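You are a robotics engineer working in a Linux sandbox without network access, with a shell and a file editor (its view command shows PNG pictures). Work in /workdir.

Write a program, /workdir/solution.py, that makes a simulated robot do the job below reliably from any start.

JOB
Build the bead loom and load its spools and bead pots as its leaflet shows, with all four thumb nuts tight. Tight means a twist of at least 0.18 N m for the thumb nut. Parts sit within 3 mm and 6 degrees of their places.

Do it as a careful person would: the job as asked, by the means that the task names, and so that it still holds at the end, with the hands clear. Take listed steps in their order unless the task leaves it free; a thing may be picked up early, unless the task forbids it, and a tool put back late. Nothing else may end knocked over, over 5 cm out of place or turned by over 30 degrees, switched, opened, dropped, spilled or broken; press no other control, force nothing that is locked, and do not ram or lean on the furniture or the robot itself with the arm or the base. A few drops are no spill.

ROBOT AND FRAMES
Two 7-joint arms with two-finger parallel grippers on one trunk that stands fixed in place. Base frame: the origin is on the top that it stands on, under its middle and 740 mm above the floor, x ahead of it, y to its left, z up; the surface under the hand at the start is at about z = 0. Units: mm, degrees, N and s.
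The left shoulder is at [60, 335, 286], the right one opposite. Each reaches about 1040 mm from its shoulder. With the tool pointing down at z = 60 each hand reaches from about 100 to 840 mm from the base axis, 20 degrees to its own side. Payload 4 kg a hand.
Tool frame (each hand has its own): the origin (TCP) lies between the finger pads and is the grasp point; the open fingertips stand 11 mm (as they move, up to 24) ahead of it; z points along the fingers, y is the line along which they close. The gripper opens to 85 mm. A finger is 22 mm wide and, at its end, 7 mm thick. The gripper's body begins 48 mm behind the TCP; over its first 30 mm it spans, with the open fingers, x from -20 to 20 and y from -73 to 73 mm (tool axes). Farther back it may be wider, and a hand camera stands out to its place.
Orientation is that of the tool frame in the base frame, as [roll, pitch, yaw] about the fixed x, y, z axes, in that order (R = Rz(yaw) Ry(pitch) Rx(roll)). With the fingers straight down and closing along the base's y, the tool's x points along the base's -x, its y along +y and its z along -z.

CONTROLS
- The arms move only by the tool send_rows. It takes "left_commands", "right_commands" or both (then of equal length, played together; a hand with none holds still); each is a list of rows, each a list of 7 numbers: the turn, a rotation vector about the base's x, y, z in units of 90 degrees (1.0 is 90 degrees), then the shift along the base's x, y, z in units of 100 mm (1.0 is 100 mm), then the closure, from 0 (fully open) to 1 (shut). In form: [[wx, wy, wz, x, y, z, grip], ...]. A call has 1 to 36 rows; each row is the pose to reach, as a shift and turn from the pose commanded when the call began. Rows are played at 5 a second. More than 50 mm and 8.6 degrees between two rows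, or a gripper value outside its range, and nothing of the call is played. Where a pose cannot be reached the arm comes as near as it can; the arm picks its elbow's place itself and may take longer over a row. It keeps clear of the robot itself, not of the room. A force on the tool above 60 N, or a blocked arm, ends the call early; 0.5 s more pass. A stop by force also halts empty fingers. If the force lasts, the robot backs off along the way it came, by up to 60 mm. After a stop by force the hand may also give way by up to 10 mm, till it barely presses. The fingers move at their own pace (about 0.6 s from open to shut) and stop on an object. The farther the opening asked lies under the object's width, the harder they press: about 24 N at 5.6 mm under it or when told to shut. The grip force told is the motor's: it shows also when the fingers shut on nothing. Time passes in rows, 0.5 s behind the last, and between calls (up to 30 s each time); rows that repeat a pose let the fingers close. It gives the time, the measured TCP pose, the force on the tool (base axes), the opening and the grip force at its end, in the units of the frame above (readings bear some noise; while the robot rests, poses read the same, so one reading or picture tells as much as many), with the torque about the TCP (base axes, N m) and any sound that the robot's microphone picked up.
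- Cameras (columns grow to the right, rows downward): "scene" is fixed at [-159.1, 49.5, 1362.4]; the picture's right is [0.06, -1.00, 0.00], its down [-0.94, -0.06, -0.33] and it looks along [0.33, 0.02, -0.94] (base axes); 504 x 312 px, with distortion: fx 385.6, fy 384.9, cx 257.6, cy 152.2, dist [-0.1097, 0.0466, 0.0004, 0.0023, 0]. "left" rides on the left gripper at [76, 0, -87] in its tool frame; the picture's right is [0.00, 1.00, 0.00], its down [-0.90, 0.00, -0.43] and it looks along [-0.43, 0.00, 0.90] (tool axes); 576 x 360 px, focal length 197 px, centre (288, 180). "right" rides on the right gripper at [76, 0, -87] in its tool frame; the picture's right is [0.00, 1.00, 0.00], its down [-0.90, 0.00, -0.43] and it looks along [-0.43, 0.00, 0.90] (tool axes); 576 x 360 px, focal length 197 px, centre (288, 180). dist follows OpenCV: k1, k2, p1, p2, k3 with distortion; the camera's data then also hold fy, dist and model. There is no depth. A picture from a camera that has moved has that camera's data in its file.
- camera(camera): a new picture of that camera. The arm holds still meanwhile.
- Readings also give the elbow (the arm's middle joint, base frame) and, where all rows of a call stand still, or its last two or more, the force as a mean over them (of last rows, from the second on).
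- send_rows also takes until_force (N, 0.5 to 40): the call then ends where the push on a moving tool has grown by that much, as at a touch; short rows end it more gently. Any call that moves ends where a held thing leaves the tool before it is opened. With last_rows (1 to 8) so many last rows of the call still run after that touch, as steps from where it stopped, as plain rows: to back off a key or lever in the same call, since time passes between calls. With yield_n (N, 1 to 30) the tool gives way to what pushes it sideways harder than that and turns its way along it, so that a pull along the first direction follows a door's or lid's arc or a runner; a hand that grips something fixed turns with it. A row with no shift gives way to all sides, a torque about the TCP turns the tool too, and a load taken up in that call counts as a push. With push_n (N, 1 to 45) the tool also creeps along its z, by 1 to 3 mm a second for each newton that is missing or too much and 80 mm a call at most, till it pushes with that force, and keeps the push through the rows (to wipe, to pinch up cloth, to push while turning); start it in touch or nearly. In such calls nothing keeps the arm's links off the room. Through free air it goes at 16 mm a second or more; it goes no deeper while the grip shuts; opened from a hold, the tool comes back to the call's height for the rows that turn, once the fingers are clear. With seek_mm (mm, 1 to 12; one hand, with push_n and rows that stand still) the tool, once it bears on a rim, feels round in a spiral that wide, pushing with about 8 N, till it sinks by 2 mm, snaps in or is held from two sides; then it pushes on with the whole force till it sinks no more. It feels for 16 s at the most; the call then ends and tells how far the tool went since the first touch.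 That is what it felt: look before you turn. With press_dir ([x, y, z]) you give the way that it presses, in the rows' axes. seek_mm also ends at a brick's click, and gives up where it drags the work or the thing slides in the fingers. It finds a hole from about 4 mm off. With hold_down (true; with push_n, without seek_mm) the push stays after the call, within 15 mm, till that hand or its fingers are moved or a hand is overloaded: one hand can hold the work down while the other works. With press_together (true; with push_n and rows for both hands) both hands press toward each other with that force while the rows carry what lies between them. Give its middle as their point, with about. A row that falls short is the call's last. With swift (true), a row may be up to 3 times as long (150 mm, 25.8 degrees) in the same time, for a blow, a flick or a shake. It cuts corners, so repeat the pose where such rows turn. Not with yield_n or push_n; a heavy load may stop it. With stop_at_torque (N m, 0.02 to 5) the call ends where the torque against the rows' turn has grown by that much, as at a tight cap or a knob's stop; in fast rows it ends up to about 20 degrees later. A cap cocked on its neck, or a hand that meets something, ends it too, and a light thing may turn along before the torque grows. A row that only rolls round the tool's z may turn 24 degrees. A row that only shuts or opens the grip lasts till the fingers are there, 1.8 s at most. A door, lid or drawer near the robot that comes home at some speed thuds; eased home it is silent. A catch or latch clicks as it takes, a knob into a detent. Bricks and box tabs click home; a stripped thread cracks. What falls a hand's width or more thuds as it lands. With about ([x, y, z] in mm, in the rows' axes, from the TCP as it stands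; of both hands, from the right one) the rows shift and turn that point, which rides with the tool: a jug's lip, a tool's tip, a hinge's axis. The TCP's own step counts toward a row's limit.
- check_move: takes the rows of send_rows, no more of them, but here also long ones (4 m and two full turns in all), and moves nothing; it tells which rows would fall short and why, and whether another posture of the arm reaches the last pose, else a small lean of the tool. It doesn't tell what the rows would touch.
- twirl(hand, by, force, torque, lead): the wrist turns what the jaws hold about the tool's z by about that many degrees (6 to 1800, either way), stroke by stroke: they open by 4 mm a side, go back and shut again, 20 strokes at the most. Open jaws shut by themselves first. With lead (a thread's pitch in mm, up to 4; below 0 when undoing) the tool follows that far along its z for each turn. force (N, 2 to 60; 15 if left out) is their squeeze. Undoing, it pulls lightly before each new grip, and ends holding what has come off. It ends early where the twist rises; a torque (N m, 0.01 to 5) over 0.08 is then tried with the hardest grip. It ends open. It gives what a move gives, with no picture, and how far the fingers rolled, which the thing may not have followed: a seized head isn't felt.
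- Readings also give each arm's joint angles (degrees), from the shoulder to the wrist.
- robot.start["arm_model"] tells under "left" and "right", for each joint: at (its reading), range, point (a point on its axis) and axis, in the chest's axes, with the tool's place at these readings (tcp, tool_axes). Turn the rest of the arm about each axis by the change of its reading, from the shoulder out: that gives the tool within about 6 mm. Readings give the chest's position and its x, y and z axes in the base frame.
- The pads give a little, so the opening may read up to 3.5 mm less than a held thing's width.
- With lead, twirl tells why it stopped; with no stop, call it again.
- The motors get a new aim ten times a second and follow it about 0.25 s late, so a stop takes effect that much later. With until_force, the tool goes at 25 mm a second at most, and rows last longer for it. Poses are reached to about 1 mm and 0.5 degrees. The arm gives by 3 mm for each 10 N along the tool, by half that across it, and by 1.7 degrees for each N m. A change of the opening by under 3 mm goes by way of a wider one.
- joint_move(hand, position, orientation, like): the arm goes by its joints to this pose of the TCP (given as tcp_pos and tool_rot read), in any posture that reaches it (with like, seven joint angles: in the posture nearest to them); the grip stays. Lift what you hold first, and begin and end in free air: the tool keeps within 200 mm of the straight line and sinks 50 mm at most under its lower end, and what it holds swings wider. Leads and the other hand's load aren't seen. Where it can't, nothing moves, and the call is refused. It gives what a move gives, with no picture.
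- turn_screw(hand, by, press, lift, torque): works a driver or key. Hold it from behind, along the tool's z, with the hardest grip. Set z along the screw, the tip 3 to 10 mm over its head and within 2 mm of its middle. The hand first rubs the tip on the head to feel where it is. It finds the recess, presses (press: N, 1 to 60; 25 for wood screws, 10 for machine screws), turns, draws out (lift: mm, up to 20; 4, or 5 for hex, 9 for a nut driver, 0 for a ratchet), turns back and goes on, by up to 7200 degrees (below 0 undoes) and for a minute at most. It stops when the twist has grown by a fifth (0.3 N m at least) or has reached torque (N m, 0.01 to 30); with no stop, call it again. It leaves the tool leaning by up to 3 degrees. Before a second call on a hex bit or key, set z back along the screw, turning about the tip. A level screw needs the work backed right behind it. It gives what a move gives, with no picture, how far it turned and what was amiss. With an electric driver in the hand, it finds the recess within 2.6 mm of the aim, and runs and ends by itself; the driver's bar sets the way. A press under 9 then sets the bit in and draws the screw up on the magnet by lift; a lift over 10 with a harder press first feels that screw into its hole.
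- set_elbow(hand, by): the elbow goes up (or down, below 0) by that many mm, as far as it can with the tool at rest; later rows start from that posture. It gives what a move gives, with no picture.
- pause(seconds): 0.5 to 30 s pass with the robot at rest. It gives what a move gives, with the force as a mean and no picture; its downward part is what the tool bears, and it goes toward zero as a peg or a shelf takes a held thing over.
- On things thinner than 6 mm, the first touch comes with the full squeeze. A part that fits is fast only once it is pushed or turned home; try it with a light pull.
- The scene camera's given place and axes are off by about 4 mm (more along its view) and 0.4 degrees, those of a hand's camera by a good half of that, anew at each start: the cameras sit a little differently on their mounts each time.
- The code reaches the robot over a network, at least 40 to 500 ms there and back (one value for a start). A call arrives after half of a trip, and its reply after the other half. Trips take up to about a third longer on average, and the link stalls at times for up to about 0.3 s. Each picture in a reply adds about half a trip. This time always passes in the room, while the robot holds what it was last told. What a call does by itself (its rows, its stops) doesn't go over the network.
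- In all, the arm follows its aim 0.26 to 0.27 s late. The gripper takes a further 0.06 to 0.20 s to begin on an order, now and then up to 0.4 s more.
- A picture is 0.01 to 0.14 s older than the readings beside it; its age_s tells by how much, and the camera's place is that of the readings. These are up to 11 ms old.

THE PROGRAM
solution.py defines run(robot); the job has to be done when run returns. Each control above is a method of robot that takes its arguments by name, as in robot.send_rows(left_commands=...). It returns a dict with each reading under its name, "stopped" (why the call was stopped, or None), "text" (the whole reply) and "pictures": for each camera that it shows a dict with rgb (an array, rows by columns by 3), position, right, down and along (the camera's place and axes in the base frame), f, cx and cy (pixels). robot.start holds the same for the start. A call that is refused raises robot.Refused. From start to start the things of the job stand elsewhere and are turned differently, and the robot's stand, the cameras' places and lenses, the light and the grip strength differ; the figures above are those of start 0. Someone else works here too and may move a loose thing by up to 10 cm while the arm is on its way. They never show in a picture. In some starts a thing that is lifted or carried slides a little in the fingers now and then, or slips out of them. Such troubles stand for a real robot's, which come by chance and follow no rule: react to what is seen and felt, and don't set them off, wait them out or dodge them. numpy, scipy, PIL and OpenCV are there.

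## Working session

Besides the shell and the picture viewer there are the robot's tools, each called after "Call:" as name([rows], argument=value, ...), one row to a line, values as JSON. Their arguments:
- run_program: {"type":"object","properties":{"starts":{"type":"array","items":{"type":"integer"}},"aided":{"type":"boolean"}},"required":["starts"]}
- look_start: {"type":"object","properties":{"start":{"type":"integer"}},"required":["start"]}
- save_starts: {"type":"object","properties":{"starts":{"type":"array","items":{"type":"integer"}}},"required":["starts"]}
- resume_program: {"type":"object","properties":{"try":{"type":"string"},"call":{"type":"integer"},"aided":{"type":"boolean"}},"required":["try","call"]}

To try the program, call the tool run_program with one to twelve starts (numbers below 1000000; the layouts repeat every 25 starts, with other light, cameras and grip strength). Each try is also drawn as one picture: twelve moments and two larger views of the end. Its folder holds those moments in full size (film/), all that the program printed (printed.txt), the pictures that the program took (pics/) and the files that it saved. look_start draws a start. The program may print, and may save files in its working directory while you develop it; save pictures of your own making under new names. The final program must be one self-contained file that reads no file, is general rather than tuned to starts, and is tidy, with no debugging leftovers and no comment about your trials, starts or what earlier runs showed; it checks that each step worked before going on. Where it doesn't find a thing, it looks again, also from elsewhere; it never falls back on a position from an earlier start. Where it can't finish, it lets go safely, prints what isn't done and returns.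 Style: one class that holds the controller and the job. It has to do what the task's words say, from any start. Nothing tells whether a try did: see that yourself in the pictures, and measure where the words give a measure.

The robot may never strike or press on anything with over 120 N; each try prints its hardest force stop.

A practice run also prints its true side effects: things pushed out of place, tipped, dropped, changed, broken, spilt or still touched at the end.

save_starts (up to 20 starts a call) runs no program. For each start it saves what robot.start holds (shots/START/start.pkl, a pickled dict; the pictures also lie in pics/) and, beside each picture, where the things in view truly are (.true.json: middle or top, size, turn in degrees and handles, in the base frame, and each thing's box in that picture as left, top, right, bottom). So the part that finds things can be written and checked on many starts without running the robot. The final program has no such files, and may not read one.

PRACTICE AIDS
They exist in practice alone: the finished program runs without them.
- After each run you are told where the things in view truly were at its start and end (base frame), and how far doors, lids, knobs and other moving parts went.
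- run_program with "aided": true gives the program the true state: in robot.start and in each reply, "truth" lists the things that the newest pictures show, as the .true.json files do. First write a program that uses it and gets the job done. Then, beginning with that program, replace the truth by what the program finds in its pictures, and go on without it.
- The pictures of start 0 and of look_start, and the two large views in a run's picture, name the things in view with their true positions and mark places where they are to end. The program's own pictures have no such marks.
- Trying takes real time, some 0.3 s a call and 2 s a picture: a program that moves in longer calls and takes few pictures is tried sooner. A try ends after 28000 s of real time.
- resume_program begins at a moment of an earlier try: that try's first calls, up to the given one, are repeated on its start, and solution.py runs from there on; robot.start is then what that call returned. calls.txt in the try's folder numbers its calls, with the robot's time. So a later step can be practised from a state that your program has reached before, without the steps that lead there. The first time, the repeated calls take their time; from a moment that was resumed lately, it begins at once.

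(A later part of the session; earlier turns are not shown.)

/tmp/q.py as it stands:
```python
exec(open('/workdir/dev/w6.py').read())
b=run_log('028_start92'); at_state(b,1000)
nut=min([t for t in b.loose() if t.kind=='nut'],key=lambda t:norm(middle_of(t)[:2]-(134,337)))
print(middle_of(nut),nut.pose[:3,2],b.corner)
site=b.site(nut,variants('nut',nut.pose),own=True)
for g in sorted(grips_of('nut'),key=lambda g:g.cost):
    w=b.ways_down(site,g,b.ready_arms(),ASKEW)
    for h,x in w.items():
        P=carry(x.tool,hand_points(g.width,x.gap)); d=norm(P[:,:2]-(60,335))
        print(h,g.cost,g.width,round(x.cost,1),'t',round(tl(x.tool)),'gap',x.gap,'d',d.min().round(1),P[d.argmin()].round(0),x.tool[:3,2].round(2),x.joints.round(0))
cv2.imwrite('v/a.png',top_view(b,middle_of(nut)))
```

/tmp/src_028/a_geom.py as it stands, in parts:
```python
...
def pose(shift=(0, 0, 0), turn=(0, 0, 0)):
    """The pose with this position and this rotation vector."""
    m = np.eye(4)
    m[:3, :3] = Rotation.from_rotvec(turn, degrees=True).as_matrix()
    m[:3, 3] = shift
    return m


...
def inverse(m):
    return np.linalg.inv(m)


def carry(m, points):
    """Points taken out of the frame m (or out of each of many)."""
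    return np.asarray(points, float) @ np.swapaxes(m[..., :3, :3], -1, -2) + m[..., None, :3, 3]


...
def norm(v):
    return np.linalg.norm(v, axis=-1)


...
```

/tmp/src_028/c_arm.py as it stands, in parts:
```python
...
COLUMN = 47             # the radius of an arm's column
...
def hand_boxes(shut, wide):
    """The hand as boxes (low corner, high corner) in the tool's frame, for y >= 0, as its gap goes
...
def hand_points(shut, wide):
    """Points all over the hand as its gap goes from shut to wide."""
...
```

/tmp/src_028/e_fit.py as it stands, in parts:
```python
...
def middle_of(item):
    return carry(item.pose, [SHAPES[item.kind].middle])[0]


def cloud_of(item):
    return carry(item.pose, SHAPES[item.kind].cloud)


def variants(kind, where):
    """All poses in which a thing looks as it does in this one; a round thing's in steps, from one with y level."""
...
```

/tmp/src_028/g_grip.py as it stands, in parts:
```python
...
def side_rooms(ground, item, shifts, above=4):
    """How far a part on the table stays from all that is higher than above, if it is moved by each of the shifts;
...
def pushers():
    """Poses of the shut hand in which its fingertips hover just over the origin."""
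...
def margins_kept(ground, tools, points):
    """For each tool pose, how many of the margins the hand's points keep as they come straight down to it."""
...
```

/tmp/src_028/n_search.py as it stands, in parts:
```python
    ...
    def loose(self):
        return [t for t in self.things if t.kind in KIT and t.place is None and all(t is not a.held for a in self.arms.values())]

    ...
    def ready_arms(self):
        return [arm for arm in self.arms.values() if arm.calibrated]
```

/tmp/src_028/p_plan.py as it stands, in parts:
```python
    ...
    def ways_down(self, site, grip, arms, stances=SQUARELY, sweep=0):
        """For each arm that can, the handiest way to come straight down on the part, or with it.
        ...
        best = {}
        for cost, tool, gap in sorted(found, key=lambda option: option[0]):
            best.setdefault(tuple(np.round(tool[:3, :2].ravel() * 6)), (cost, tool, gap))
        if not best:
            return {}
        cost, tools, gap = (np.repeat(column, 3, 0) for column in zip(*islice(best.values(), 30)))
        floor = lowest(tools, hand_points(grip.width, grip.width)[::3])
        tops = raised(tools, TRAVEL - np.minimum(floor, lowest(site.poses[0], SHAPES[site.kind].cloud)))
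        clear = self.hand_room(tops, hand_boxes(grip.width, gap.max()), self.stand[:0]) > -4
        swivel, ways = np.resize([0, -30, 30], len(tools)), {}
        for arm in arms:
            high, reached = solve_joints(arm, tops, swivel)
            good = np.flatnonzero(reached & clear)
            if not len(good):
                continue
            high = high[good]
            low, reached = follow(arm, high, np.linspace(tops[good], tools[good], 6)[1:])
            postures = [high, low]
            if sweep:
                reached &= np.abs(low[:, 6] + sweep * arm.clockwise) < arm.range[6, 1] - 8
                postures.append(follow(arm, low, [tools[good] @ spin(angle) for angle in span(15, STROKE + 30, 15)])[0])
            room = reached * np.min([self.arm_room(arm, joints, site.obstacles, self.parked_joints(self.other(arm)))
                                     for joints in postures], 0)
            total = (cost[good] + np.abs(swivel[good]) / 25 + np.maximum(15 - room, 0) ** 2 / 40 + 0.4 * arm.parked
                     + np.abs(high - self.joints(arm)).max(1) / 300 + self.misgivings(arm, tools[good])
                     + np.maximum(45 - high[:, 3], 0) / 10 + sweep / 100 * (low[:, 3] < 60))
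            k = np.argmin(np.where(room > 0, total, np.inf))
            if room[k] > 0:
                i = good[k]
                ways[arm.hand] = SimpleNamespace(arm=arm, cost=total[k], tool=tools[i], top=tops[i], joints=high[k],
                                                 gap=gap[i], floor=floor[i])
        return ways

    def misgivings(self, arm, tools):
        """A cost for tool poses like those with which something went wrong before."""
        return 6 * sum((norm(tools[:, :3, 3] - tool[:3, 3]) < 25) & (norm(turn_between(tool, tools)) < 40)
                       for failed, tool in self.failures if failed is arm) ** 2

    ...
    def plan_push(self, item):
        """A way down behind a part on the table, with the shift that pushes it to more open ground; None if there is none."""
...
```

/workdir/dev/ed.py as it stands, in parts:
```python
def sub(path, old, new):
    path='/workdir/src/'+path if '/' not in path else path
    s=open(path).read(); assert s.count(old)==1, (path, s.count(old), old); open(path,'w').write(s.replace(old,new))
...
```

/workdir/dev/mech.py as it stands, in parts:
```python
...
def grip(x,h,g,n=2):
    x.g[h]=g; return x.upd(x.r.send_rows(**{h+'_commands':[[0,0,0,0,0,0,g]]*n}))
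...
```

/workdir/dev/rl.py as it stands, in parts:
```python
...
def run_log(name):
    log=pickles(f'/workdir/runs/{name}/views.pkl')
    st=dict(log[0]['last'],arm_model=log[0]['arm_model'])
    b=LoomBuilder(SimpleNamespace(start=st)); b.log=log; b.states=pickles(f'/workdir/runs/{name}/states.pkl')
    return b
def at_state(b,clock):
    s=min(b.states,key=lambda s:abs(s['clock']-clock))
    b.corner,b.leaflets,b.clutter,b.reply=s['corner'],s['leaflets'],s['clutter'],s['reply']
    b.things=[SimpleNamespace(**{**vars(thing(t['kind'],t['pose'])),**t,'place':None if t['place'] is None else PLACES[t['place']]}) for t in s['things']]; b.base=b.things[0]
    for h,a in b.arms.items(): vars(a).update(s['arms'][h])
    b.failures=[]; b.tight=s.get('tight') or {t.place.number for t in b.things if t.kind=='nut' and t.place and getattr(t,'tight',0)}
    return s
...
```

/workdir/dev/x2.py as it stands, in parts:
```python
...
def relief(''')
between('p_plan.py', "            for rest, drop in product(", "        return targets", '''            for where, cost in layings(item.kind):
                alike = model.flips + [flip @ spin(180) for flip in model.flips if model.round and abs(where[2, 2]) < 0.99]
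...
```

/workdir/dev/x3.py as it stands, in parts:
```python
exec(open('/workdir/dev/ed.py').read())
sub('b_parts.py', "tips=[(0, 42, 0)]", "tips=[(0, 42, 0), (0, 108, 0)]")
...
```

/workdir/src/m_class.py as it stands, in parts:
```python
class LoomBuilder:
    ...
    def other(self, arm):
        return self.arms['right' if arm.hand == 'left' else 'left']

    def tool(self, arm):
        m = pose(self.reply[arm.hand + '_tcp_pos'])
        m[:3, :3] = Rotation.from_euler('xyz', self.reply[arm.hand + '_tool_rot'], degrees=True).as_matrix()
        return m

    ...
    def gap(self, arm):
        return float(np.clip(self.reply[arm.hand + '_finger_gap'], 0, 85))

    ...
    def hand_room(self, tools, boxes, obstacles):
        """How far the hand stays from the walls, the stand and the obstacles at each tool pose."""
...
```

```bash
cd /workdir; sed -n 59,64p runs/024_start17/trace.txt | cut -c1-200; cat > /tmp/q2.py <<'E'
exec(open('/workdir/dev/w6.py').read())
b=run_log('024_start17')
l=[l for l in b.log if l['clock']>965 and l['why']=='pick_up'][0]; print({k:v for k,v in l['last'].items() if 'right' in k and ('pos' in k or 'rot' in k or 'angles' in k or 'gap' in k)})
b.reply=l['last']; T=b.tool(b.arms['right']); print(T.round(2))
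b=run_log('028_start92'); at_state(b,1000)
nut=min([t for t in b.loose() if t.kind=='nut'],key=lambda t:norm(middle_of(t)[:2]-(134,337)))
site=b.site(nut,variants('nut',nut.pose),own=True)
for z in (12,14,16,18,20):
  T[2,3]=z
  P=hand_points(25.7,51.7); Q=carry(T,P); d=norm(Q[:,:2]-(60,335))
  print(z,d.min().round(1),Q[d.argmin()].round(0),margins_kept(site.ground,T[None],P),margins_kept(site.own,T[None],hand_points(51.7,51.7)),Q[:,2].min().round(1))
E
python3 /tmp/q2.py
```

```text
965 PLAN nut[134.0, 337.0, 12.0]t57 right c36=g2+13+1 t19/18 gap52 STAGE 4s w981
997   slide set_down the force on the tool changed  miss [0.1, -0.1, 1.4] F [0.8, 0.3, 0.4] gap 24.5
1009   SEARCH [389.0, -73.0] 32 views 120-122 gone [] new [] moved []
1009 PLAN nut[391.0, -72.0, 12.0]t57 right c5=g0+2+3 t27/30 gap43 seat[-78.0, -54.0] 0s w1011
1049   slide insert the force on the tool changed  miss [-0.1, 0.2, 8.1] F [-0.9, -0.2, 1.8] gap 24.0
1049   SEEK stopped in row 2 (right hand): it sank and bears again, or is held from two sides; the commanded pos ['irst touch: [-2.8, -3.2, -6.6]']
{'right_tcp_pos': [143.9, 343.5, 97.8], 'right_tool_rot': [-176.7, 18.4, 0.1], 'right_finger_gap': 52.2, 'right_joint angles': [73.7, 63.8, -2.5, 41.3, -16.8, 77.2, -71.2]}
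[[  0.95  -0.02  -0.32 143.9 ]
 [  0.    -1.     0.06 343.5 ]
 [ -0.32  -0.05  -0.95  97.8 ]
 [  0.     0.     0.     1.  ]]
12 52.5 [112. 331. 104.] [0] [0] -15.5
14 52.5 [112. 331. 106.] [0] [0] -13.5
16 52.5 [112. 331. 108.] [0] [0] -11.5
18 52.5 [112. 331. 110.] [0] [0] -9.5
20 52.5 [112. 331. 112.] [0] [0] -7.5
```

```bash
cd /workdir; cat > /tmp/q2.py <<'E'
exec(open('/workdir/dev/w6.py').read())
b=run_log('028_start92'); at_state(b,1000)
item=min([t for t in b.loose() if t.kind=='nut'],key=lambda t:norm(middle_of(t)[:2]-(134,337))); self=b
site, ways, lengths = self.site(item, [item.pose], own=True), [], np.arange(0, 131, 10)
shut = SimpleNamespace(tool=np.eye(4), held=np.zeros(3), width=0)
for heading in range(0, 360, 15):
    frame = pose(middle_of(item) * (1, 1, 0), (0, 0, heading))
    ahead, local = frame[:3, 0], carry(inverse(frame), cloud_of(item))
    rooms = side_rooms(site.ground, item, np.outer(lengths, ahead))
    gains = np.minimum(rooms, 45) + np.minimum(side_rooms(site.ground, item, np.outer(lengths, ahead), 45), 80) / 2
    gains -= gains[0] + lengths / 20
    gains *= np.minimum.accumulate(rooms) > min(rooms[0], 2) - 2
    if gains.max() < 3 or rooms[0] < -9 or local[:, 2].min() > 3: continue
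    print(heading,rooms.round(0),gains.round(0))
    behind = local[np.abs(local[:, 1]) < 18, 0].min() - 19
    site.poses = np.vstack([frame @ pose((behind, aside, 0)) @ pushers() for aside in (0, -5, 5, -10, 10)])
    o=[]
    for k, length in enumerate(lengths[:gains.argmax() + 1] + 10):
        site.poses = site.poses[margins_kept(site.ground, pose(length * ahead) @ site.poses, hand_points(0, 0)) > 0]
        if not len(site.poses): break
        o.append((len(site.poses),int((margins_kept(site.ground, site.poses, hand_points(0, 0)) > 0).sum()),{h:round(w.cost) for h,w in self.ways_down(site, shut, self.ready_arms(), [(0, 0, 0, 0)]).items()}))
    print('   ',o)
w=b.plan_push(item); print(w and (w.arm.hand,w.cost,w.shift,w.tool.round(2)))
E
python3 /tmp/q2.py
```

```text
75 [ 5.  3.  4. 10. 18. 27. 37. 46. 56. 65. 74. 83. 77. 70.] [ 0. -1.  2. 10. 21. 32. 45. 57. 61. 64. 68. 71. 70. 66.]
    [(10, 9, {'left': 17, 'right': 20}), (2, 2, {'left': 21, 'right': 22})]
90 [ 5.  5.  9. 13. 17. 23. 30. 37. 44. 51. 59. 67. 76. 68.] [ 0. -0.  5.  9. 16. 23. 33. 43. 53. 57. 61. 65. 68. 64.]
    [(15, 15, {'left': 34, 'right': 14}), (2, 2, {}), (2, 2, {}), (2, 2, {}), (2, 2, {}), (2, 2, {}), (2, 2, {}), (2, 2, {}), (2, 2, {}), (2, 2, {}), (2, 2, {}), (2, 2, {}), (2, 2, {})]
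105 [ 5.  5.  4.  5.  8. 12. 18. 23. 29. 36. 44. 52. 59. 68.] [ 0. -2. -3. -2.  1.  7. 15. 22. 32. 41. 52. 57. 60. 64.]
    [(13, 4, {'left': 19, 'right': 20}), (3, 0, {})]
270 [5. 5. 5. 5. 5. 5. 5. 5. 5. 5. 5. 5. 5. 5.] [ 0. -1. -1. -1.  0.  2.  4.  6.  9. 12. 16. 19. 23. 24.]
    [(145, 137, {'left': 11, 'right': 16}), (37, 36, {'left': 20}), (11, 11, {'left': 22}), (6, 6, {}), (4, 4, {}), (2, 2, {}), (2, 2, {}), (2, 2, {}), (2, 2, {}), (2, 2, {}), (2, 2, {}), (2, 2, {}), (2, 2, {}), (2, 2, {})]
None
```

```bash
cd /workdir; cat src/[a-y]_*.py > /tmp/cur.py; diff runs/028_start92/solution.py /tmp/cur.py | head -70; grep -n "discs = " runs/024_start17/solution.py runs/027_start67/solution.py; grep -h "CANNOT\|REFUSED" runs/02[2-7]_*/trace.txt | cut -c1-220 | sort | uniq | head -20
```

```text
933d932
< COLUMN_COSTS = np.array([np.inf, 14, 11, 7, 0])     # the robot may refuse to bring a hand near an arm's column
941c940
<          for lean in (0, 10, -10, 20, -20) for turn in (0, 20, -20) if abs(lean * aside) < 100]
---
>          for lean in (0, 10, -10, 20, -20) for turn in (0, 20, -20) if abs(lean * aside) < 200]
1171d1169
<         own = norm(self.stand[:, :2] - (arm.chest + arm.point[0])[:2]) < 1
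1172a1171
>         own, others = (norm(self.stand[:, :2] - (a.chest + a.point[0])[:2]) < 1 for a in (arm, other))
1174,1178c1173,1176
<         shunned = self.stand + np.outer(np.abs(self.stand[:, 1]) > 100, (0, 0, 0, 11))
<         robot = np.vstack([shunned[~own], arm_balls(other, other_joints)[0], balls(other_hand, 65)])
<         for group, which in ((robot, links), (self.stand[own], links[:, 12:])):
<             gaps = norm(which[:, :, None, :3] - group[:, :3]) - which[:, :, None, 3] - group[:, 3]
<             room = np.minimum(room, gaps.min((1, 2)) - 15)
---
>         robot = np.vstack([self.stand[~own & ~others], arm_balls(other, other_joints)[0], balls(other_hand, 65)])
>         for group, which, tight in ((robot, links, 0), (self.stand[own], links[:, 12:], 0), (self.stand[others], links, 11)):
>             gaps = (norm(which[:, :, None, :3] - group[:, :3]) - which[:, :, None, 3] - group[:, 3]).min((1, 2)) - 15
>             room = np.minimum(room, gaps - np.clip(0.85 * gaps, 0, tight))
1537,1538c1535
<         columns = np.abs(self.stand[:, 1]) > 100
<         discs = np.vstack([self.stand + np.outer(~columns, (0, 0, 0, 3)), self.clutter])
---
>         discs = np.vstack([self.stand + (0, 0, 0, 3), self.clutter])
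1541d1537
<                                columns=relief(middle, [], balls(self.stand[columns, :3], COLUMN + 3)),
1560,1561c1556
<             cost[kept > 0] += COLUMN_COSTS[margins_kept(site.columns, tools[kept > 0], checks[0][1])]
<             found += [(cost[i], tools[i], gap) for i in np.flatnonzero(np.isfinite(cost))]
---
>             found += [(cost[i], tools[i], gap) for i in np.flatnonzero(kept)]
1703c1698,1699
<         cloud, ground = cloud_of(item), self.site(item, [item.pose]).ground
---
>         cloud = cloud_of(item)
>         ground = relief(middle_of(item), [t for t in self.things if t is not item], self.stand[np.abs(self.stand[:, 1]) < 100] + (0, 0, 0, 3))
2097,2227d2092
< 
< 
< def run(robot):
<     import pickle, time, traceback, resource, json, os
<     np.set_printoptions(precision=1, suppress=True, linewidth=200)
<     log, lines, t0 = [], [], time.time(); OPT = json.load(open('/workdir/dev/opt.json')); VERBOSE = OPT.get('verbose'); drops = list(OPT.get('drop', [])); globals().update(OPT.get('set', {}))
<     R = lambda v, n=1: np.round(np.asarray(v, float), n).tolist()
<     def say(*a):
<         lines.append(f"{b.reply['clock']:.0f} " + ' '.join(str(x) for x in a)); open('trace.txt', 'a').write(lines[-1] + '\n')
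<     def desc(t): return f"{t.kind}{R(middle_of(t),0)}t{tilt_from(SHAPES[t.kind].rests[0], t.pose):.0f}"
<     def state():
<         return dict(clock=b.reply['clock'], corner=b.corner, leaflets=b.leaflets, clutter=b.clutter, arm_model=start['arm_model'], turned=b.turned, tight=b.tight, reply={k: v for k, v in b.reply.items() if k not in ('pictures', 'truth')},
<                     things=[dict(vars(t), place=[p is t.place for p in PLACES].index(True) if t.place else None) for t in b.things], failures=[(a.hand, t) for a, t in b.failures],
<                     arms={h: {k: getattr(a, k) for k in ('mount', 'tint', 'calibrated', 'parked', 'closure', 'aim')} for h, a in b.arms.items()})
<     class B(LoomBuilder):
<         def snap(self, arm):
<             o = self.robot.camera(camera=arm.hand); p = dict(o['pictures'][arm.hand]); view = self.make_view(arm, p)
<             p['rgb'] = cv2.imencode('.png', p['rgb'])[1]
<             pickle.dump(dict(hand=arm.hand, pic=p, why=traceback.extract_stack()[-2].name, clock=self.reply['clock'], mount=arm.mount, tint=arm.tint, corner=self.corner, arm_model=start['arm_model'],
<                             last={k: v for k, v in self.reply.items() if k not in ('pictures', 'truth', 'text')}, truth=o.get('truth'),
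<                             things=[dict(kind=t.kind, pose=t.pose, seated=bool(t.place), held=t is arm.held, grip=getattr(t, 'grip', None)) for t in self.things]), open('views.pkl', 'ab'))
<             log.append(0); view.n = len(log) - 1
<             if arm.held and o.get('truth'):
<                 m = middle_of(thing(arm.held.kind, view.tool @ arm.held.grip)); d = min((np.array(t['centre']) - m for t in o['truth']), key=norm)
<                 if 2.5 < norm(d) < 30: say('  TRUE SLIDE', view.n, R(d))
<             return view
<         def find_room(self): return True if saved else super().find_room()
<         def find_kit(self):
<             if saved: return True
<             r = super().find_kit(); say('kit', r, self.corner, len(self.views), dict(self.lacking()), [a.hand for a in self.ready_arms()], f'cpu {time.process_time():.0f} wall {time.time()-t0:.0f}'); return r
<         def plan(self, places):
runs/024_start17/solution.py:1480:        discs = np.vstack([self.stand + (0, 0, 0, 3), self.clutter])
runs/027_start67/solution.py:1515:        discs = np.vstack([self.stand + (0, 0, 0, 3), self.clutter])
1067   REFUSED it found no way there; nothing moved [53.0, 422.0, 158.0] [-158.0, 27.0, -30.0, 135.0, -4.0, 63.0, -21.0]
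1106   REFUSED it found no way there; nothing moved [79.0, 422.0, 158.0] [-21.0, 26.0, 30.0, 135.0, 4.0, 64.0, -160.0]
1140   REFUSED it found no way there; nothing moved [79.0, 422.0, 158.0] [-21.0, 26.0, 30.0, 135.0, 4.0, 64.0, -160.0]
1140   REFUSED it found no way there; nothing moved [79.0, 422.0, 158.0] [-21.0, 26.0, 30.0, 135.0, 4.0, 64.0, 20.0]
1202   REFUSED it found no way there; nothing moved [53.0, 422.0, 158.0] [-158.0, 27.0, -30.0, 135.0, -4.0, 63.0, 159.0]
1229   REFUSED it found no way there; nothing moved [79.0, 422.0, 158.0] [-21.0, 26.0, 30.0, 135.0, 4.0, 64.0, 20.0]
1266   REFUSED it found no way there; nothing moved [79.0, 422.0, 158.0] [-21.0, 26.0, 30.0, 135.0, 4.0, 64.0, -160.0]
1298   REFUSED it found no way there; nothing moved [53.0, 422.0, 158.0] [-158.0, 27.0, -30.0, 135.0, -4.0, 63.0, 159.0]
1326   REFUSED it found no way there; nothing moved [79.0, 422.0, 158.0] [-21.0, 26.0, 30.0, 135.0, 4.0, 64.0, 20.0]
1338   REFUSED it found no way there; nothing moved [174.0, 378.0, 160.0] [76.0, 56.0, 0.0, 45.0, -11.0, 68.0, -133.0]
1338   REFUSED it found no way there; nothing moved [174.0, 378.0, 160.0] [76.0, 56.0, 0.0, 45.0, -11.0, 68.0, 47.0]
1364   REFUSED it found no way there; nothing moved [79.0, 422.0, 158.0] [-21.0, 26.0, 30.0, 135.0, 4.0, 64.0, -160.0]
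1396   REFUSED it found no way there; nothing moved [53.0, 422.0, 158.0] [-158.0, 27.0, -30.0, 135.0, -4.0, 63.0, 159.0]
1424   REFUSED it found no way there; nothing moved [79.0, 422.0, 158.0] [-21.0, 26.0, 30.0, 135.0, 4.0, 64.0, 20.0]
1433   REFUSED it found no way there; nothing moved [371.0, -329.0, 897.0] [0.0, -25.0, 0.0, 60.0, 0.0, 60.0, -88.0]
1435   REFUSED it found no way there; nothing moved [371.0, -329.0, 897.0] [0.0, -25.0, 0.0, 60.0, 0.0, 60.0, -88.0]
1528   REFUSED it found no way there; nothing moved [295.0, 467.0, 178.0] [80.0, 53.0, 0.0, 78.0, 118.0, 19.0, 51.0]
1530   REFUSED it found no way there; nothing moved [295.0, 467.0, 178.0] [80.0, 53.0, 0.0, 78.0, 118.0, 19.0, 51.0]
1532   REFUSED it found no way there; nothing moved [295.0, 467.0, 178.0] [80.0, 53.0, 0.0, 78.0, 118.0, 19.0, 51.0]
1534   REFUSED it found no way there; nothing moved [295.0, 467.0, 178.0] [80.0, 53.0, 0.0, 78.0, 118.0, 19.0, 51.0]
```

```bash
cd /workdir; cat > /tmp/e.py <<'E'
exec(open('/workdir/dev/ed.py').read())
sub('p_plan.py','''        discs = np.vstack([self.stand + (0, 0, 0, 3), self.clutter])
''','''        discs = np.vstack([self.stand + np.outer(np.where(np.abs(self.stand[:, 1]) > 100, -3, 3), (0, 0, 0, 1)), self.clutter])
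''')
sub('p_plan.py','''        clear = self.hand_room(tops, hand_boxes(grip.width, gap.max()), self.stand[:0]) > -4
''','''        clear = self.hand_room(tops, hand_boxes(grip.width, gap.max()), self.stand[:0]) > -10
        outlines = np.array([carry(tool, hand_points(grip.width, wide)[::3])[:, :2].min(0) for tool, wide in zip(tools[:0], gap)])
''')
sub('p_plan.py','''        outlines = np.array([carry(tool, hand_points(grip.width, wide)[::3])[:, :2].min(0) for tool, wide in zip(tools[:0], gap)])
''','''        crowding = {arm.hand: np.array([self.crowding(arm, tool, hand_points(grip.width, wide)) for tool, wide in zip(tools, gap)])
                    for arm in self.arms.values()}
''')
sub('p_plan.py','''                     + np.maximum(45 - high[:, 3], 0) / 10 + sweep / 100 * (low[:, 3] < 60))
''','''                     + np.maximum(45 - high[:, 3], 0) / 10 + sweep / 100 * (low[:, 3] < 60)
                     + 4 * crowding[arm.hand][good] + 0.7 * crowding[self.other(arm).hand][good])
''')
sub('p_plan.py','''    def misgivings(self, arm, tools):''','''    def crowding(self, arm, tool, points):
        """By how much the hand's points come nearer to an arm's column than the robot is sure to allow."""
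        axis = (arm.chest + arm.point[0])[:2]
        return max(COLUMN + 12 - norm(carry(tool, points)[:, :2] - axis).min(), 0) if norm(tool[:2, 3] - axis) < 250 else 0

    def misgivings(self, arm, tools):''')
E
python3 /tmp/e.py; time python3 /tmp/q.py | head -40
```

```text
[134.12 337.2   11.86] [-0.84 -0.06  0.54] [460. 510.]
right 1 25.7 21.5 t 38 gap 67.7 d 53.0 [110. 318.  15.] [-0.29  0.54 -0.79] [ 70.  42.   0.  86. -50.  36. -66.]
left 1 25.7 48.5 t 37 gap 51.7 d 48.3 [ 99. 363. 157.] [-0.58 -0.13 -0.8 ] [ -13.   16.    0.  136.    1.   65. -153.]
left 1 25.7 35.8 t 51 gap 36.7 d 52.9 [110. 353.  20.] [-0.67 -0.39 -0.63] [  -3.   32.   30.  131.  -11.   73. -148.]
left 1 25.7 46.4 t 35 gap 67.7 d 49.6 [107. 352. 155.] [-0.57  0.05 -0.82] [  -2.   15.    0.  136.    4.   64. -164.]
left 1 25.7 55.7 t 48 gap 67.7 d 52.0 [109. 319.  24.] [-0.51  0.54 -0.67] [ 33.  25.   0. 134.  11.  69. 165.]
right 1 25.7 27.3 t 48 gap 67.7 d 52.0 [109. 319.  24.] [-0.51  0.54 -0.67] [ 64.  48.   0.  81. -62.  52. 131.]
right 2 25.7 21.4 t 38 gap 67.7 d 53.2 [110. 318.  15.] [-0.29  0.54 -0.79] [ 70.  42.   0.  86. -50.  36. -66.]
left 2 25.7 44.4 t 37 gap 51.7 d 48.6 [100. 363. 157.] [-0.58 -0.13 -0.8 ] [ -13.   16.    0.  136.    1.   65. -153.]
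left 2 25.7 23.3 t 51 gap 51.7 d 55.4 [112. 354.  22.] [-0.67 -0.39 -0.63] [  -5.   32.   30.  130.  -10.   73. -148.]
left 2 25.7 27.6 t 41 gap 51.7 d 55.8 [114. 347.  17.] [-0.46 -0.46 -0.76] [-11.  20.  30. 136. -12.  68.  40.]
right 2 25.7 19.7 t 38 gap 67.7 d 55.6 [113. 317.  15.] [-0.29  0.54 -0.79] [ 70.  42.   0.  86. -50.  36. -66.]
left 2 25.7 35.4 t 37 gap 51.7 d 50.9 [102. 363. 156.] [-0.58 -0.13 -0.8 ] [ -13.   16.    0.  135.    0.   65. -154.]
left 2 25.7 40.5 t 56 gap 67.7 d 52.8 [110. 352.  30.] [-0.63 -0.53 -0.56] [  -9.   36.   30.  129.  -15.   78. -155.]
left 2 25.7 29.2 t 38 gap 51.7 d 52.9 [109. 354.  18.] [-0.48 -0.38 -0.79] [ -8.  18.  30. 137.  -8.  66.  36.]
right 2 25.7 17.0 t 19 gap 51.7 d 52.5 [112. 331. 126.] [-0.32  0.05 -0.95] [ 74.  61.   0.  35. -19.  86. -73.]
left 2 25.7 50.8 t 37 gap 51.7 d 47.7 [ 99. 363. 159.] [-0.58 -0.13 -0.8 ] [ -13.   16.    0.  136.    1.   65. -153.]
left 2 25.7 40.7 t 35 gap 67.7 d 50.5 [108. 350. 154.] [-0.57  0.05 -0.82] [  -1.   16.    0.  135.    4.   64. -164.]
left 2 25.7 26.5 t 51 gap 51.7 d 54.5 [111. 355.  23.] [-0.67 -0.39 -0.63] [  -5.   32.   30.  130.  -10.   74. -148.]
left 6 25.7 26.8 t 38 gap 51.7 d 53.5 [110. 355.  19.] [-0.48 -0.38 -0.79] [ -8.  18.  30. 137.  -8.  66.  36.]
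right 6 25.7 23.2 t 39 gap 67.7 d 52.0 [107. 313.  18.] [-0.5   0.38 -0.78] [ 66.  47.   0.  75. -47.  57. -64.]
right 6 25.7 19.6 t 38 gap 67.7 d 55.8 [112. 316.  16.] [-0.29  0.54 -0.79] [ 70.  41.   0.  86. -50.  36. -65.]
left 6 25.7 47.5 t 37 gap 51.7 d 48.7 [ 99. 364. 160.] [-0.58 -0.13 -0.8 ] [ -13.   16.    0.  135.    1.   66. -153.]
left 6 25.7 20.6 t 51 gap 51.7 d 55.6 [112. 355.  24.] [-0.67 -0.39 -0.63] [  -5.   32.   30.  130.  -10.   74. -148.]
left 7 25.7 19.0 t 38 gap 51.7 d 55.5 [112. 355.  18.] [-0.48 -0.38 -0.79] [ -8.  18.  30. 137.  -9.  66.  36.]
right 7 25.7 21.9 t 39 gap 67.7 d 53.8 [108. 310.  16.] [-0.5   0.38 -0.78] [ 66.  48.   0.  75. -47.  57. -63.]
right 7 25.7 21.3 t 38 gap 67.7 d 57.7 [114. 316.  14.] [-0.29  0.54 -0.79] [ 70.  42.   0.  86. -50.  36. -65.]
left 7 25.7 36.8 t 37 gap 51.7 d 50.5 [101. 364. 158.] [-0.58 -0.13 -0.8 ] [ -13.   16.    0.  135.    1.   65. -153.]
left 7 25.7 15.4 t 51 gap 51.7 d 57.6 [114. 355.  23.] [-0.67 -0.39 -0.63] [  -5.   32.   30.  130.  -10.   74. -148.]
right 7 25.7 28.8 t 55 gap 51.7 d 52.6 [108. 314.  22.] [-0.64  0.52 -0.57] [ 60.  52.   0.  80. -67.  61. 134.]
left 7 25.7 33.0 t 38 gap 51.7 d 51.9 [108. 355.  20.] [-0.48 -0.38 -0.79] [ -8.  17.  30. 137.  -8.  66.  35.]
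right 7 25.7 21.3 t 31 gap 51.7 d 52.0 [110. 348.  29.] [-0.5   0.14 -0.86] [ 70.  58.   0.  45. -31.  81. -43.]
right 7 25.7 20.8 t 38 gap 67.7 d 54.3 [111. 316.  17.] [-0.29  0.54 -0.79] [ 70.  41.   0.  86. -50.  36. -66.]
left 7 25.7 26.8 t 51 gap 51.7 d 54.0 [110. 355.  25.] [-0.67 -0.39 -0.63] [  -5.   31.   30.  130.   -9.   74. -148.]
real	0m6.232s
user	0m6.301s
sys	0m0.128s
```

```bash
cd /workdir; for f in runs/02[2-8]_*/trace.txt; do awk -v f=$(basename $(dirname $f)) '/PLAN/{k=$3; sub(/\[.*/,"",k); if(k=="red"||k=="white"||k=="teal"||k=="blue"||k=="yellow"){k=$4; sub(/\[.*/,"",k)}; s=0} /TRUE SLIDE/{ if(!s) printf "\n%s %s %s %s%s%s", f,k,$4,$5,$6,$7; s=1} s&&/SEEK/{printf " SEEK"} s&&/INSERT FAILED/{printf " INSFAIL"} s&&/DROPPED/{printf " DROP"} s&&/SEARCH/{printf " SEARCH"}' $f; done
```

```text
022_start0 pin 120 [0.4,-0.8,4.7]
022_start2 pin 123 [-0.5,-0.5,-9.0]
022_start4 cheek 56 [-0.5,-0.4,-6.9]
022_start7 comb 52 [-0.4,-0.2,-2.6]
024_start11 cheek 58 [-0.2,0.4,-7.4] SEEK
024_start11 pin 308 [-0.0,1.6,-17.8] SEEK SEEK INSFAIL SEARCH
024_start12 cheek 44 [0.2,-0.5,-3.3]
024_start18 roller 64 [-1.2,0.5,-5.4]
024_start19 cheek 25 [-0.6,0.0,-8.6]
027_start66 cheek 39 [0.6,2.5,-10.3] SEEK SEARCH
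027_start66 roller 149 [-0.5,-0.2,5.3] SEEK INSFAIL SEARCH
027_start66 roller 158 [0.1,-4.3,-1.0] SEEK SEEK INSFAIL SEARCH
027_start66 roller 171 [0.1,-0.2,-2.7] SEEK
027_start66 roller 181 [2.0,0.5,3.2] SEEK INSFAIL SEARCH
027_start66 roller 198 [1.0,0.1,6.0] SEEK INSFAIL SEARCH
027_start66 roller 214 [2.1,-0.3,2.5] SEEK SEEK INSFAIL SEARCH
027_start66 roller 268 [0.3,0.1,2.6] SEEK INSFAIL SEARCH
027_start66 comb 343 [0.5,0.6,-4.9] SEEK SEEK INSFAIL SEARCH
027_start66 comb 353 [1.0,0.6,2.3] SEEK INSFAIL SEARCH
027_start66 comb 361 [1.4,-0.2,2.3] SEEK INSFAIL SEARCH
027_start66 comb 373 [1.7,-0.0,2.5] SEEK INSFAIL SEARCH
027_start66 comb 381 [3.0,0.5,12.4] SEEK SEARCH
027_start68 cheek 23 [0.4,0.8,-13.2]
027_start71 cheek 107 [0.1,-12.8,-1.8] SEARCH
027_start74 comb 52 [0.6,-0.9,-2.3]
028_start55 cheek 42 [0.0,-0.9,-3.1] SEEK
028_start55 pin 152 [-0.2,0.1,-20.3] SEEK SEEK INSFAIL SEARCH
028_start76 cheek 64 [0.1,-1.4,-2.4] SEEK
028_start87 cheek 36 [-0.2,1.0,-18.7] SEEK
028_start87 comb 78 [0.7,0.4,-2.4]
028_start88 comb 79 [-9.6,-0.2,-0.3] SEEK SEEK SEARCH
028_start91 cheek 41 [-0.6,-3.3,-11.9] SEEK
028_start92 roller 66 [0.1,0.1,-3.7]
028_start96 pin 186 [-0.1,-0.3,-16.5] SEEK SEEK INSFAIL SEARCH
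```

```bash
cd /workdir; for f in runs/02[2-7]_*/trace.txt; do grep -A1 "DROPPED" $f | grep -v "^--" | cut -c1-170 | sed "s/^/$(basename $(dirname $f)) /" ; done | sed -e 's/\.0//g' | awk '{printf "%s%s", $0, (NR%2?"  ||":"\n")}' | sed -e 's/had gap//; s/||.*gone/ ->/' | cut -c1-170; grep -n -B3 -A8 "TRUE SLIDE 79" runs/028_start88/trace.txt | cut -c1-220; grep -n -B3 -A6 "TRUE SLIDE 107" runs/027_start71/trace.txt | cut -c1-220
```

```text
022_start1 459   DROPPED roller at [337, 387, 161]  20 in pick_up  ||022_start1 460   TRAVEL FAILED left [-11, 10, 1, 128, -0, 43, 5] [-21, 8, 0, 125, 0, 46, 21] stopped 
022_start2 1564   DROPPED pin at [406, 534, 126]  6 in insert   -> [] new [] moved []
022_start4 284   DROPPED cheek at [350, 12, 198]  16.1 in set_down   -> [] new [] moved ['red pot[472, 35, 15]t0>red pot[473, 36, 16]t0']
022_start4 380   DROPPED cheek at [373, 135, 176]  16.2 in pick_up  ||022_start4 381   TRAVEL FAILED right [56, 40, 0, 73, -0, 67, 54] [52, 43, 0, 68, 0, 69, 38] stopped 
022_start6 375   DROPPED roller at [302, 595, 160]  20.1 in pick_up   -> [] new ['roller[304, 593, 12]t0 0.54'] moved []
022_start6 977   DROPPED nut at [130, 403, 162]  24.3 in pick_up   -> ['nut[171, 352, 8]t0'] new ['nut[132, 408, 8]t0 0.67'] moved []
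022_start7 1320   DROPPED teal pot at [426, 416, 184]  28.3 in pick_up  ||022_start7 1321   TRAVEL FAILED left [-20, 11, 1, 123, -16, 35, 48] [18, 25, 0, 107, 28, 59, 55]
022_start7 1564   DROPPED teal pot at [245, 111, 163]  27.8 in pick_up   -> [] new ['teal pot[208, 79, 15]t0 0.60'] moved ['pin[213, 225, 11]t78>pin[213, 227, 11]t79']
022_start7 1659   DROPPED pin at [323, 455, 223]  6.1 in seat_part   -> [] new [] moved []
022_start8 544   DROPPED nut at [158, 99, 161]  24 in pick_up   -> [] new ['nut[164, 101, 22]t0 0.66'] moved []
024_start10 170   DROPPED cheek at [241, -149, 168]  15.8 in pick_up   -> [] new ['cheek[244, -148, 26]t0 0.72'] moved []
024_start10 457   DROPPED roller at [380, 335, 161]  20 in pick_up   -> [] new ['roller[400, 301, 12]t0 0.65'] moved []
024_start10 582   DROPPED comb at [490, -198, 157]  20.2 in pick_up  ||024_start10 589   base True [-0.8, 2] 0.3
024_start10 697   DROPPED nut at [181, 132, 161]  25.7 in pick_up   -> [] new ['nut[166, 132, 26]t57 0.49'] moved []
024_start10 902   DROPPED white pot at [156, -60, 175]  27.7 in pick_up   -> [] new [] moved []
024_start10 1155   DROPPED pin at [297, -183, 185]  6.1 in pick_up  ||024_start10 1162   base True [-1.6, -0.2] 0.52
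024_start10 1258   DROPPED blue spool at [428, -26, 171]  26.8 in pick_up   -> [] new ['blue spool[427, -26, 18]t0 0.61'] moved []
024_start11 170   DROPPED cheek at [192, 108, 193]  16 in pick_up   -> [] new ['cheek[197, 152, 8]t90 0.49'] moved []
024_start11 563   DROPPED roller at [296, 105, 161]  19.9 in pick_up   -> [] new ['roller[281, 145, 12]t0 0.61'] moved []
024_start11 606   DROPPED roller at [353, 503, 162]  20.3 in pick_up  ||024_start11 607   TRAVEL FAILED left [-31, 16, 0, 118, -0, 46, 43] [-31, 15, 0, 116, -0, 49, 31] s
024_start11 752   DROPPED comb at [364, 48, 158]  20 in pick_up   -> [] new ['comb[364, 45, 9]t0 0.79'] moved []
024_start11 863   DROPPED nut at [397, -28, 160]  25.7 in pick_up   -> ['nut[264, -11, 8]t0'] new ['nut[397, -27, 8]t0 0.60'] moved []
024_start11 1394   DROPPED teal pot at [478, 346, 177]  28.5 in pick_up   -> [] new ['teal pot[445, 326, 13]t88 0.68'] moved []
024_start11 1516   DROPPED teal pot at [435, 315, 179]  28.6 in pick_up   -> [] new ['teal pot[450, 408, 13]t88 0.67'] moved []
024_start11 1571   DROPPED teal pot at [514, 288, 444]  27.2 in set_down   -> [] new [] moved []
024_start11 1957   DROPPED pin at [210, 554, 184]  6.2 in pick_up   -> [] new ['pin[210, 554, 31]t0 0.72'] moved []
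024_start11 2196   DROPPED blue spool at [443, 115, 171]  26.5 in pick_up   -> [] new ['blue spool[452, 140, 13]t90 0.63'] moved []
024_start12 168   DROPPED cheek at [288, -19, 170]  16 in pick_up   -> [] new ['cheek[289, -24, 26]t0 0.73'] moved []
024_start12 264   DROPPED cheek at [443, 422, 188]  16 in pick_up   -> [] new ['cheek[429, 408, 26]t0 0.68'] moved []
024_start12 451   DROPPED roller at [182, -62, 161]  20 in pick_up   -> [] new [] moved []
024_start12 731   DROPPED roller at [19, -87, 224]  19.5 in pick_up   -> [] new ['roller[19, -55, 12]t0 0.59'] moved []
024_start12 771   DROPPED roller at [29, -85, 193]  19.8 in pick_up   -> [] new [] moved []
024_start12 837   DROPPED comb at [262, 326, 169]  7.2 in pick_up   -> [] new ['comb[262, 326, 10]t0 0.78'] moved []
024_start12 1228   DROPPED nut at [418, -80, 162]  24.2 in pick_up   -> ['blue spool[402, -3, 18]t0'] new ['blue spool[403, 18, 18]t0 0.57', 'nut[397, -13, 8]t0 0.73'] mo
024_start12 1323   DROPPED nut at [166, 374, 165]  24.1 in pick_up   -> [] new ['nut[172, 383, 8]t0 0.55'] moved []
024_start12 2138   DROPPED white pot at [298, 420, 175]  28.2 in pick_up   -> [] new ['white pot[360, 387, 16]t180 0.56'] moved []
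024_start12 2587   DROPPED pin at [304, -104, 185]  6.2 in pick_up  ||024_start12 2596   base True [-0, 2.2] 0.25
024_start12 2706   DROPPED blue spool at [401, 18, 170]  26.2 in pick_up   -> [] new ['blue spool[427, 3, 13]t90 0.48'] moved []
024_start13 163   DROPPED cheek at [233, 622, 166]  15.9 in pick_up   -> [] new ['cheek[210, 658, 8]t90 0.82'] moved []
024_start13 598   DROPPED roller at [374, 185, 160]  20 in pick_up   -> [] new ['roller[340, 189, 12]t0 0.68'] moved []
024_start13 725   DROPPED comb at [443, 674, 158]  20.1 in pick_up   -> [] new ['comb[443, 674, 9]t0 0.70'] moved []
024_start13 840   DROPPED nut at [157, 590, 161]  25.8 in pick_up   -> ['yellow spool[240, 688, 18]t0'] new ['yellow spool[213, 727, 18]t0 0.54', 'nut[158, 591, 8]t0 0.81
024_start13 1023   DROPPED white pot at [485, 548, 176]  28.4 in pick_up   -> [] new ['white pot[479, 512, 13]t88 0.57'] moved []
024_start13 1320   DROPPED pin at [326, 231, 185]  6 in pick_up   -> [] new ['pin[370, 244, 7]t97 0.71'] moved []
024_start13 1565   DROPPED blue spool at [472, 270, 169]  27 in pick_up   -> [] new ['blue spool[497, 224, 13]t90 0.60'] moved []
024_start15 179   DROPPED cheek at [137, -19, 185]  16.3 in pick_up   -> [] new ['cheek[139, -26, 26]t0 0.70'] moved []
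024_start15 560   DROPPED roller at [271, 459, 159]  20 in pick_up   -> [] new ['roller[266, 478, 12]t0 0.64'] moved []
024_start15 694   DROPPED comb at [206, -5, 157]  20 in pick_up   -> [] new ['comb[206, -6, 9]t0 0.85'] moved []
024_start15 816   DROPPED nut at [419, 534, 166]  25.7 in pick_up   -> [] new ['nut[423, 540, 12]t57 0.62'] moved []
024_start15 1449   DROPPED teal pot at [424, 216, 178]  28.5 in pick_up   -> [] new ['teal pot[404, 204, 15]t0 0.53'] moved []
024_start15 1705   DROPPED pin at [178, 424, 186]  6.2 in pick_up   -> [] new ['pin[175, 433, 31]t0 0.68'] moved []
024_start15 1907   DROPPED blue spool at [423, 159, 171]  26.7 in pick_up   -> [] new ['blue spool[423, 159, 18]t0 0.71'] moved []
024_start16 192   DROPPED cheek at [241, 627, 192]  16 in pick_up   -> [] new ['cheek[222, 588, 26]t0 0.63'] moved ['nut[215, 534, 22]t0>nut[215, 533, 22]t0']
024_start16 497   DROPPED roller at [423, 55, 161]  20.2 in pick_up   -> [] new ['roller[507, 64, 12]t0 0.58'] moved []
024_start16 670   DROPPED comb at [390, 169, 157]  20 in pick_up   -> [] new ['comb[392, 169, 10]t0 0.67'] moved []
024_start16 826   DROPPED nut at [131, 676, 160]  26.1 in pick_up   -> [] new ['nut[131, 675, 8]t0 0.69'] moved []
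024_start16 1066   DROPPED red pot at [478, 324, 176]  28.3 in pick_up   -> [] new ['red pot[448, 394, 13]t88 0.68'] moved []
024_start16 1374   DROPPED pin at [502, 167, 185]  6.1 in pick_up   -> [] new ['pin[502, 167, 31]t0 0.75'] moved []
024_start16 1542   DROPPED yellow spool at [349, 596, 170]  26.7 in pick_up  ||024_start16 1570   base True [-0, -1.2] 04
024_start17 194   DROPPED cheek at [404, -82, 193]  16 in pick_up   -> ['comb[305, -80, 9]t0'] new ['comb[301, -81, 9]t0 0.65', 'cheek[361, -93, 8]t90 0.56'] moved []
024_start17 615   DROPPED roller at [376, 12, 159]  20.1 in pick_up   -> [] new ['roller[383, 36, 12]t0 0.72'] moved []
024_start17 724   DROPPED comb at [302, -80, 157]  20.3 in pick_up   -> [] new ['comb[301, -80, 9]t0 0.71'] moved []
024_start17 840   DROPPED nut at [406, 482, 161]  23.8 in pick_up   -> [] new ['nut[405, 492, 8]t0 0.70'] moved []
024_start17 1089   DROPPED white pot at [433, 272, 176]  28.1 in pick_up   -> [] new ['white pot[433, 272, 15]t0 0.70'] moved []
024_start17 1256   DROPPED pin at [208, 167, 186]  6 in pick_up   -> [] new ['pin[208, 167, 31]t0 0.54'] moved []
024_start17 1402   DROPPED blue spool at [216, -10, 170]  26.8 in pick_up  ||024_start17 1413   base True [1.4, -0.5] -0.1
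024_start18 169   DROPPED cheek at [146, 756, 193]  15.8 in pick_up   -> [] new ['cheek[152, 746, 26]t0 0.73'] moved []
024_start18 389   DROPPED roller at [239, 685, 161]  20.3 in pick_up   -> [] new ['roller[244, 618, 12]t0 0.50'] moved []
024_start18 577   DROPPED comb at [429, 184, 157]  20.1 in pick_up   -> [] new ['comb[429, 184, 9]t0 0.61'] moved []
024_start18 691   DROPPED nut at [107, 668, 161]  24.6 in pick_up   -> [] new ['nut[108, 669, 8]t0 0.64'] moved []
024_start18 872   DROPPED red pot at [474, 324, 177]  28.1 in pick_up   -> [] new [] moved []
024_start18 1264   DROPPED pin at [158, 255, 187]  6.1 in pick_up  ||024_start18 1280   base True [0.9, 1.2] -0.15
024_start18 1430   DROPPED yellow spool at [464, 546, 170]  26.3 in pick_up   -> [] new [] moved []
024_start19 175   DROPPED cheek at [314, 132, 170]  15.9 in pick_up   -> [] new ['cheek[286, 183, 8]t90 0.74'] moved ['roller[384, 212, 12]t0>roller[385, 215, 12]t0']
024_start19 542   DROPPED cheek at [160, 619, 192]  16.2 in pick_up  ||024_start19 543   TRAVEL FAILED left [-70, 8, 1, 121, 0, 50, -19] [-76, 5, 0, 130, 0, 45, -14] stop
024_start19 662   DROPPED cheek at [162, 622, 191]  16 in pick_up   -> [] new ['cheek[162, 642, 26]t0 0.69'] moved []
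024_start19 764   DROPPED roller at [375, 604, 161]  19.5 in pick_up   -> [] new ['roller[374, 604, 12]t0 0.60'] moved []
024_start19 855   DROPPED roller at [389, 213, 191]  20.1 in pick_up   -> [] new ['roller[363, 228, 12]t0 0.63'] moved []
024_start19 958   DROPPED comb at [451, 91, 154]  19.7 in pick_up  ||024_start19 972   base True [0.3, -1.2] -0.1
024_start19 1093   DROPPED nut at [349, 658, 159]  25.2 in pick_up   -> [] new ['nut[350, 658, 8]t0 0.70'] moved []
024_start19 1307   DROPPED teal pot at [481, 599, 173]  28.3 in pick_up   -> [] new ['teal pot[385, 689, 16]t180 0.57'] moved []
024_start19 1361   DROPPED white pot at [320, 511, 178]  27.8 in seat_part   -> [] new [] moved []
024_start19 1636   DROPPED red pot at [469, 532, 178]  28.4 in pick_up  ||024_start19 1638   TRAVEL FAILED left [-28, 27, -2, 96, 1, 57, 85] [-30, 54, 0, 50, 12, 98, 29] 
024_start19 2469   DROPPED white pot at [336, 347, 176]  28 in seat_part   -> [] new [] moved []
024_start19 2674   DROPPED white pot at [318, 173, 127]  29.7 in set_down   -> [] new ['white pot[337, 88, 15]t0 0.51'] moved []
024_start19 2773   DROPPED pin at [106, 556, 187]  6.2 in pick_up   -> [] new ['pin[102, 555, 31]t0 0.54'] moved []
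024_start19 2916   DROPPED yellow spool at [484, 241, 170]  26.6 in pick_up   -> [] new ['yellow spool[483, 241, 18]t0 0.68'] moved []
024_start19 2947   DROPPED blue spool at [459, 316, 168]  26.7 in pick_up   -> [] new ['blue spool[459, 316, 18]t0 0.66'] moved []
024_start20 168   DROPPED cheek at [173, 618, 170]  16.3 in pick_up   -> ['nut[206, 712, 8]t0'] new ['cheek[169, 701, 22]t90 0.50'] moved []
024_start20 966   DROPPED roller at [395, 604, 162]  20 in pick_up   -> [] new ['roller[395, 604, 12]t0 0.64'] moved []
024_start20 1097   DROPPED comb at [371, 668, 157]  19.9 in pick_up   -> [] new ['comb[372, 668, 9]t0 0.75'] moved []
024_start20 1235   DROPPED nut at [275, 602, 162]  24.2 in pick_up   -> [] new ['nut[275, 602, 8]t0 0.68'] moved []
024_start20 1514   DROPPED red pot at [474, 316, 175]  27.6 in pick_up   -> [] new ['red pot[475, 312, 16]t0 0.65'] moved []
024_start20 1697   DROPPED pin at [256, 150, 188]  6 in pick_up   -> [] new ['pin[256, 151, 31]t0 0.72'] moved []
024_start20 1840   DROPPED blue spool at [210, 101, 170]  26.8 in pick_up   -> [] new ['blue spool[209, 101, 18]t0 0.68'] moved []
027_start66 156   DROPPED cheek at [268, 246, 171]  16.1 in seat_part   -> ['cheek[139, 254, 26]t0'] new ['cheek[125, 277, 26]t0 0.78', 'cheek[180, 188, 8]t90 0.68'] move
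027_start66 275   DROPPED cheek at [66, 526, 210]  16.1 in pick_up   -> [] new ['cheek[36, 514, 8]t90 0.72'] moved []
027_start66 2272   DROPPED roller at [258, 130, 160]  19.2 in pick_up  ||027_start66 2274   TRAVEL FAILED right [66, 34, -1, 88, 0, 58, -52] [68, 23, 0, 104, -0, 53, -68]
027_start66 4944   DROPPED nut at [130, 675, 160]  26.2 in pick_up   -> [] new ['nut[129, 674, 8]t0 0.65'] moved []
027_start66 6251   DROPPED nut at [410, 145, 166]  24.2 in pick_up  ||027_start66 6252   TRAVEL FAILED right [66, 57, 3, 47, 20, 92, -125] [50, 58, 0, 36, 0, 86, -140] st
027_start67 1801   DROPPED nut at [144, 346, 172]  22.5 in pick_up   -> [] new ['nut[113, 316, 8]t0 0.57'] moved []
027_start68 472   DROPPED comb at [376, 370, 159]  20.1 in seat_part   -> [] new ['comb[424, 243, 9]t0 0.66'] moved []
027_start70 1280   DROPPED nut at [207, 708, 165]  24.1 in pick_up  ||027_start70 1281   TRAVEL FAILED left [-65, 16, -2, 120, 14, 31, 142] [-66, 17, 0, 113, 0, 50, 156] 
027_start70 1329   DROPPED nut at [460, 126, 166]  26.2 in set_down   -> [] new ['nut[354, 247, 13]t90 0.58'] moved []
027_start72 639   DROPPED nut at [428, 121, 162]  25.3 in pick_up   -> [] new ['nut[459, 104, 8]t0 0.56'] moved []
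027_start72 1805   DROPPED nut at [76, 156, 166]  26 in pick_up  ||027_start72 1806   TRAVEL FAILED left [76, 7, -4, 133, -3, 55, -9] [76, 20, 0, 117, 6, 68, 10] stopped 
027_start72 2562   DROPPED nut at [339, 157, 163]  24 in seat_part   -> [] new ['nut[325, 141, 13]t90 0.60'] moved []
41-730   seen seat_part 77 0.78=0.84x0.87 n86 [-0.9, 0.2] 0.1
42-730 PLAN comb[306.0, 87.0, 9.0]t0 left c1=g0+1+0 t0/0 gap31 seat[-78.0, -14.0] 0s w1030
43-739   seen pick_up 78 0.47=0.51x0.85 n108 [-0.3, 0.0] 0.1
44:756   TRUE SLIDE 79 [-9.6, -0.2, -0.3]
45-759   TRUE SLIDE 80 [-9.0, -0.3, 0.2]
46-769   slide insert the force on the tool changed  miss [0.3, 0.1, 27.1] F [0.5, 0.1, 0.0] gap 20.2
47-769   SEEK  ['first touch: [-0.5, 0.8, -0.5]']
48-789   TRUE SLIDE 81 [-9.1, 0.1, 0.2]
49-800   slide insert the force on the tool changed  miss [-0.7, 0.1, 26.6] F [-0.8, 0.3, 0.6] gap 20.2
50-800   SEEK  ['first touch: [-2.1, 5.9, -5.6]']
51-819   slide insert the force on the tool changed  miss [0.6, -0.1, 7.1] F [0.1, -1.3, 0.1] gap 20.2
52-823   base True [3.5, 1.0] -1.31
51-940   slide insert the force on the tool changed  miss [0.0, -0.1, 78.8] F [0.1, -0.5, -0.3] gap 16.0
52-940   SEEK  ['first touch: [4.2, -2.3, -3.1]']
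53-960   slide insert the force on the tool changed  miss [-0.8, -3.8, 30.7] F [-0.7, 0.9, 1.2] gap 16.0
54:964   TRUE SLIDE 107 [0.1, -12.8, -1.8]
55-973   slide insert the force on the tool changed  miss [0.6, -0.7, 43.6] F [-0.9, 0.7, -0.2] gap 16.0
56-974   slide insert the force on the tool changed  miss [-0.8, 0.5, 33.0] F [-0.6, 0.3, -0.3] gap 16.0
57-980   seen seat_part 108 0.27=0.36x0.55 n91 [0.6, -0.1] 2.7
58-999   base True [0.1, -3.8] -0.04
59-1063   SEARCH [386.0, -4.0] 28 views 109-126 gone ['cheek[388.0, -5.0, 44.0]t0'] new ['cheek[383.0, -72.0, 18.0]t90 0.67'] moved []
60-1063 PLAN roller[385.0, 285.0, 12.0]t0 left c9=g0+1+0 t0/0 gap37 STAGE 3s w1753
```

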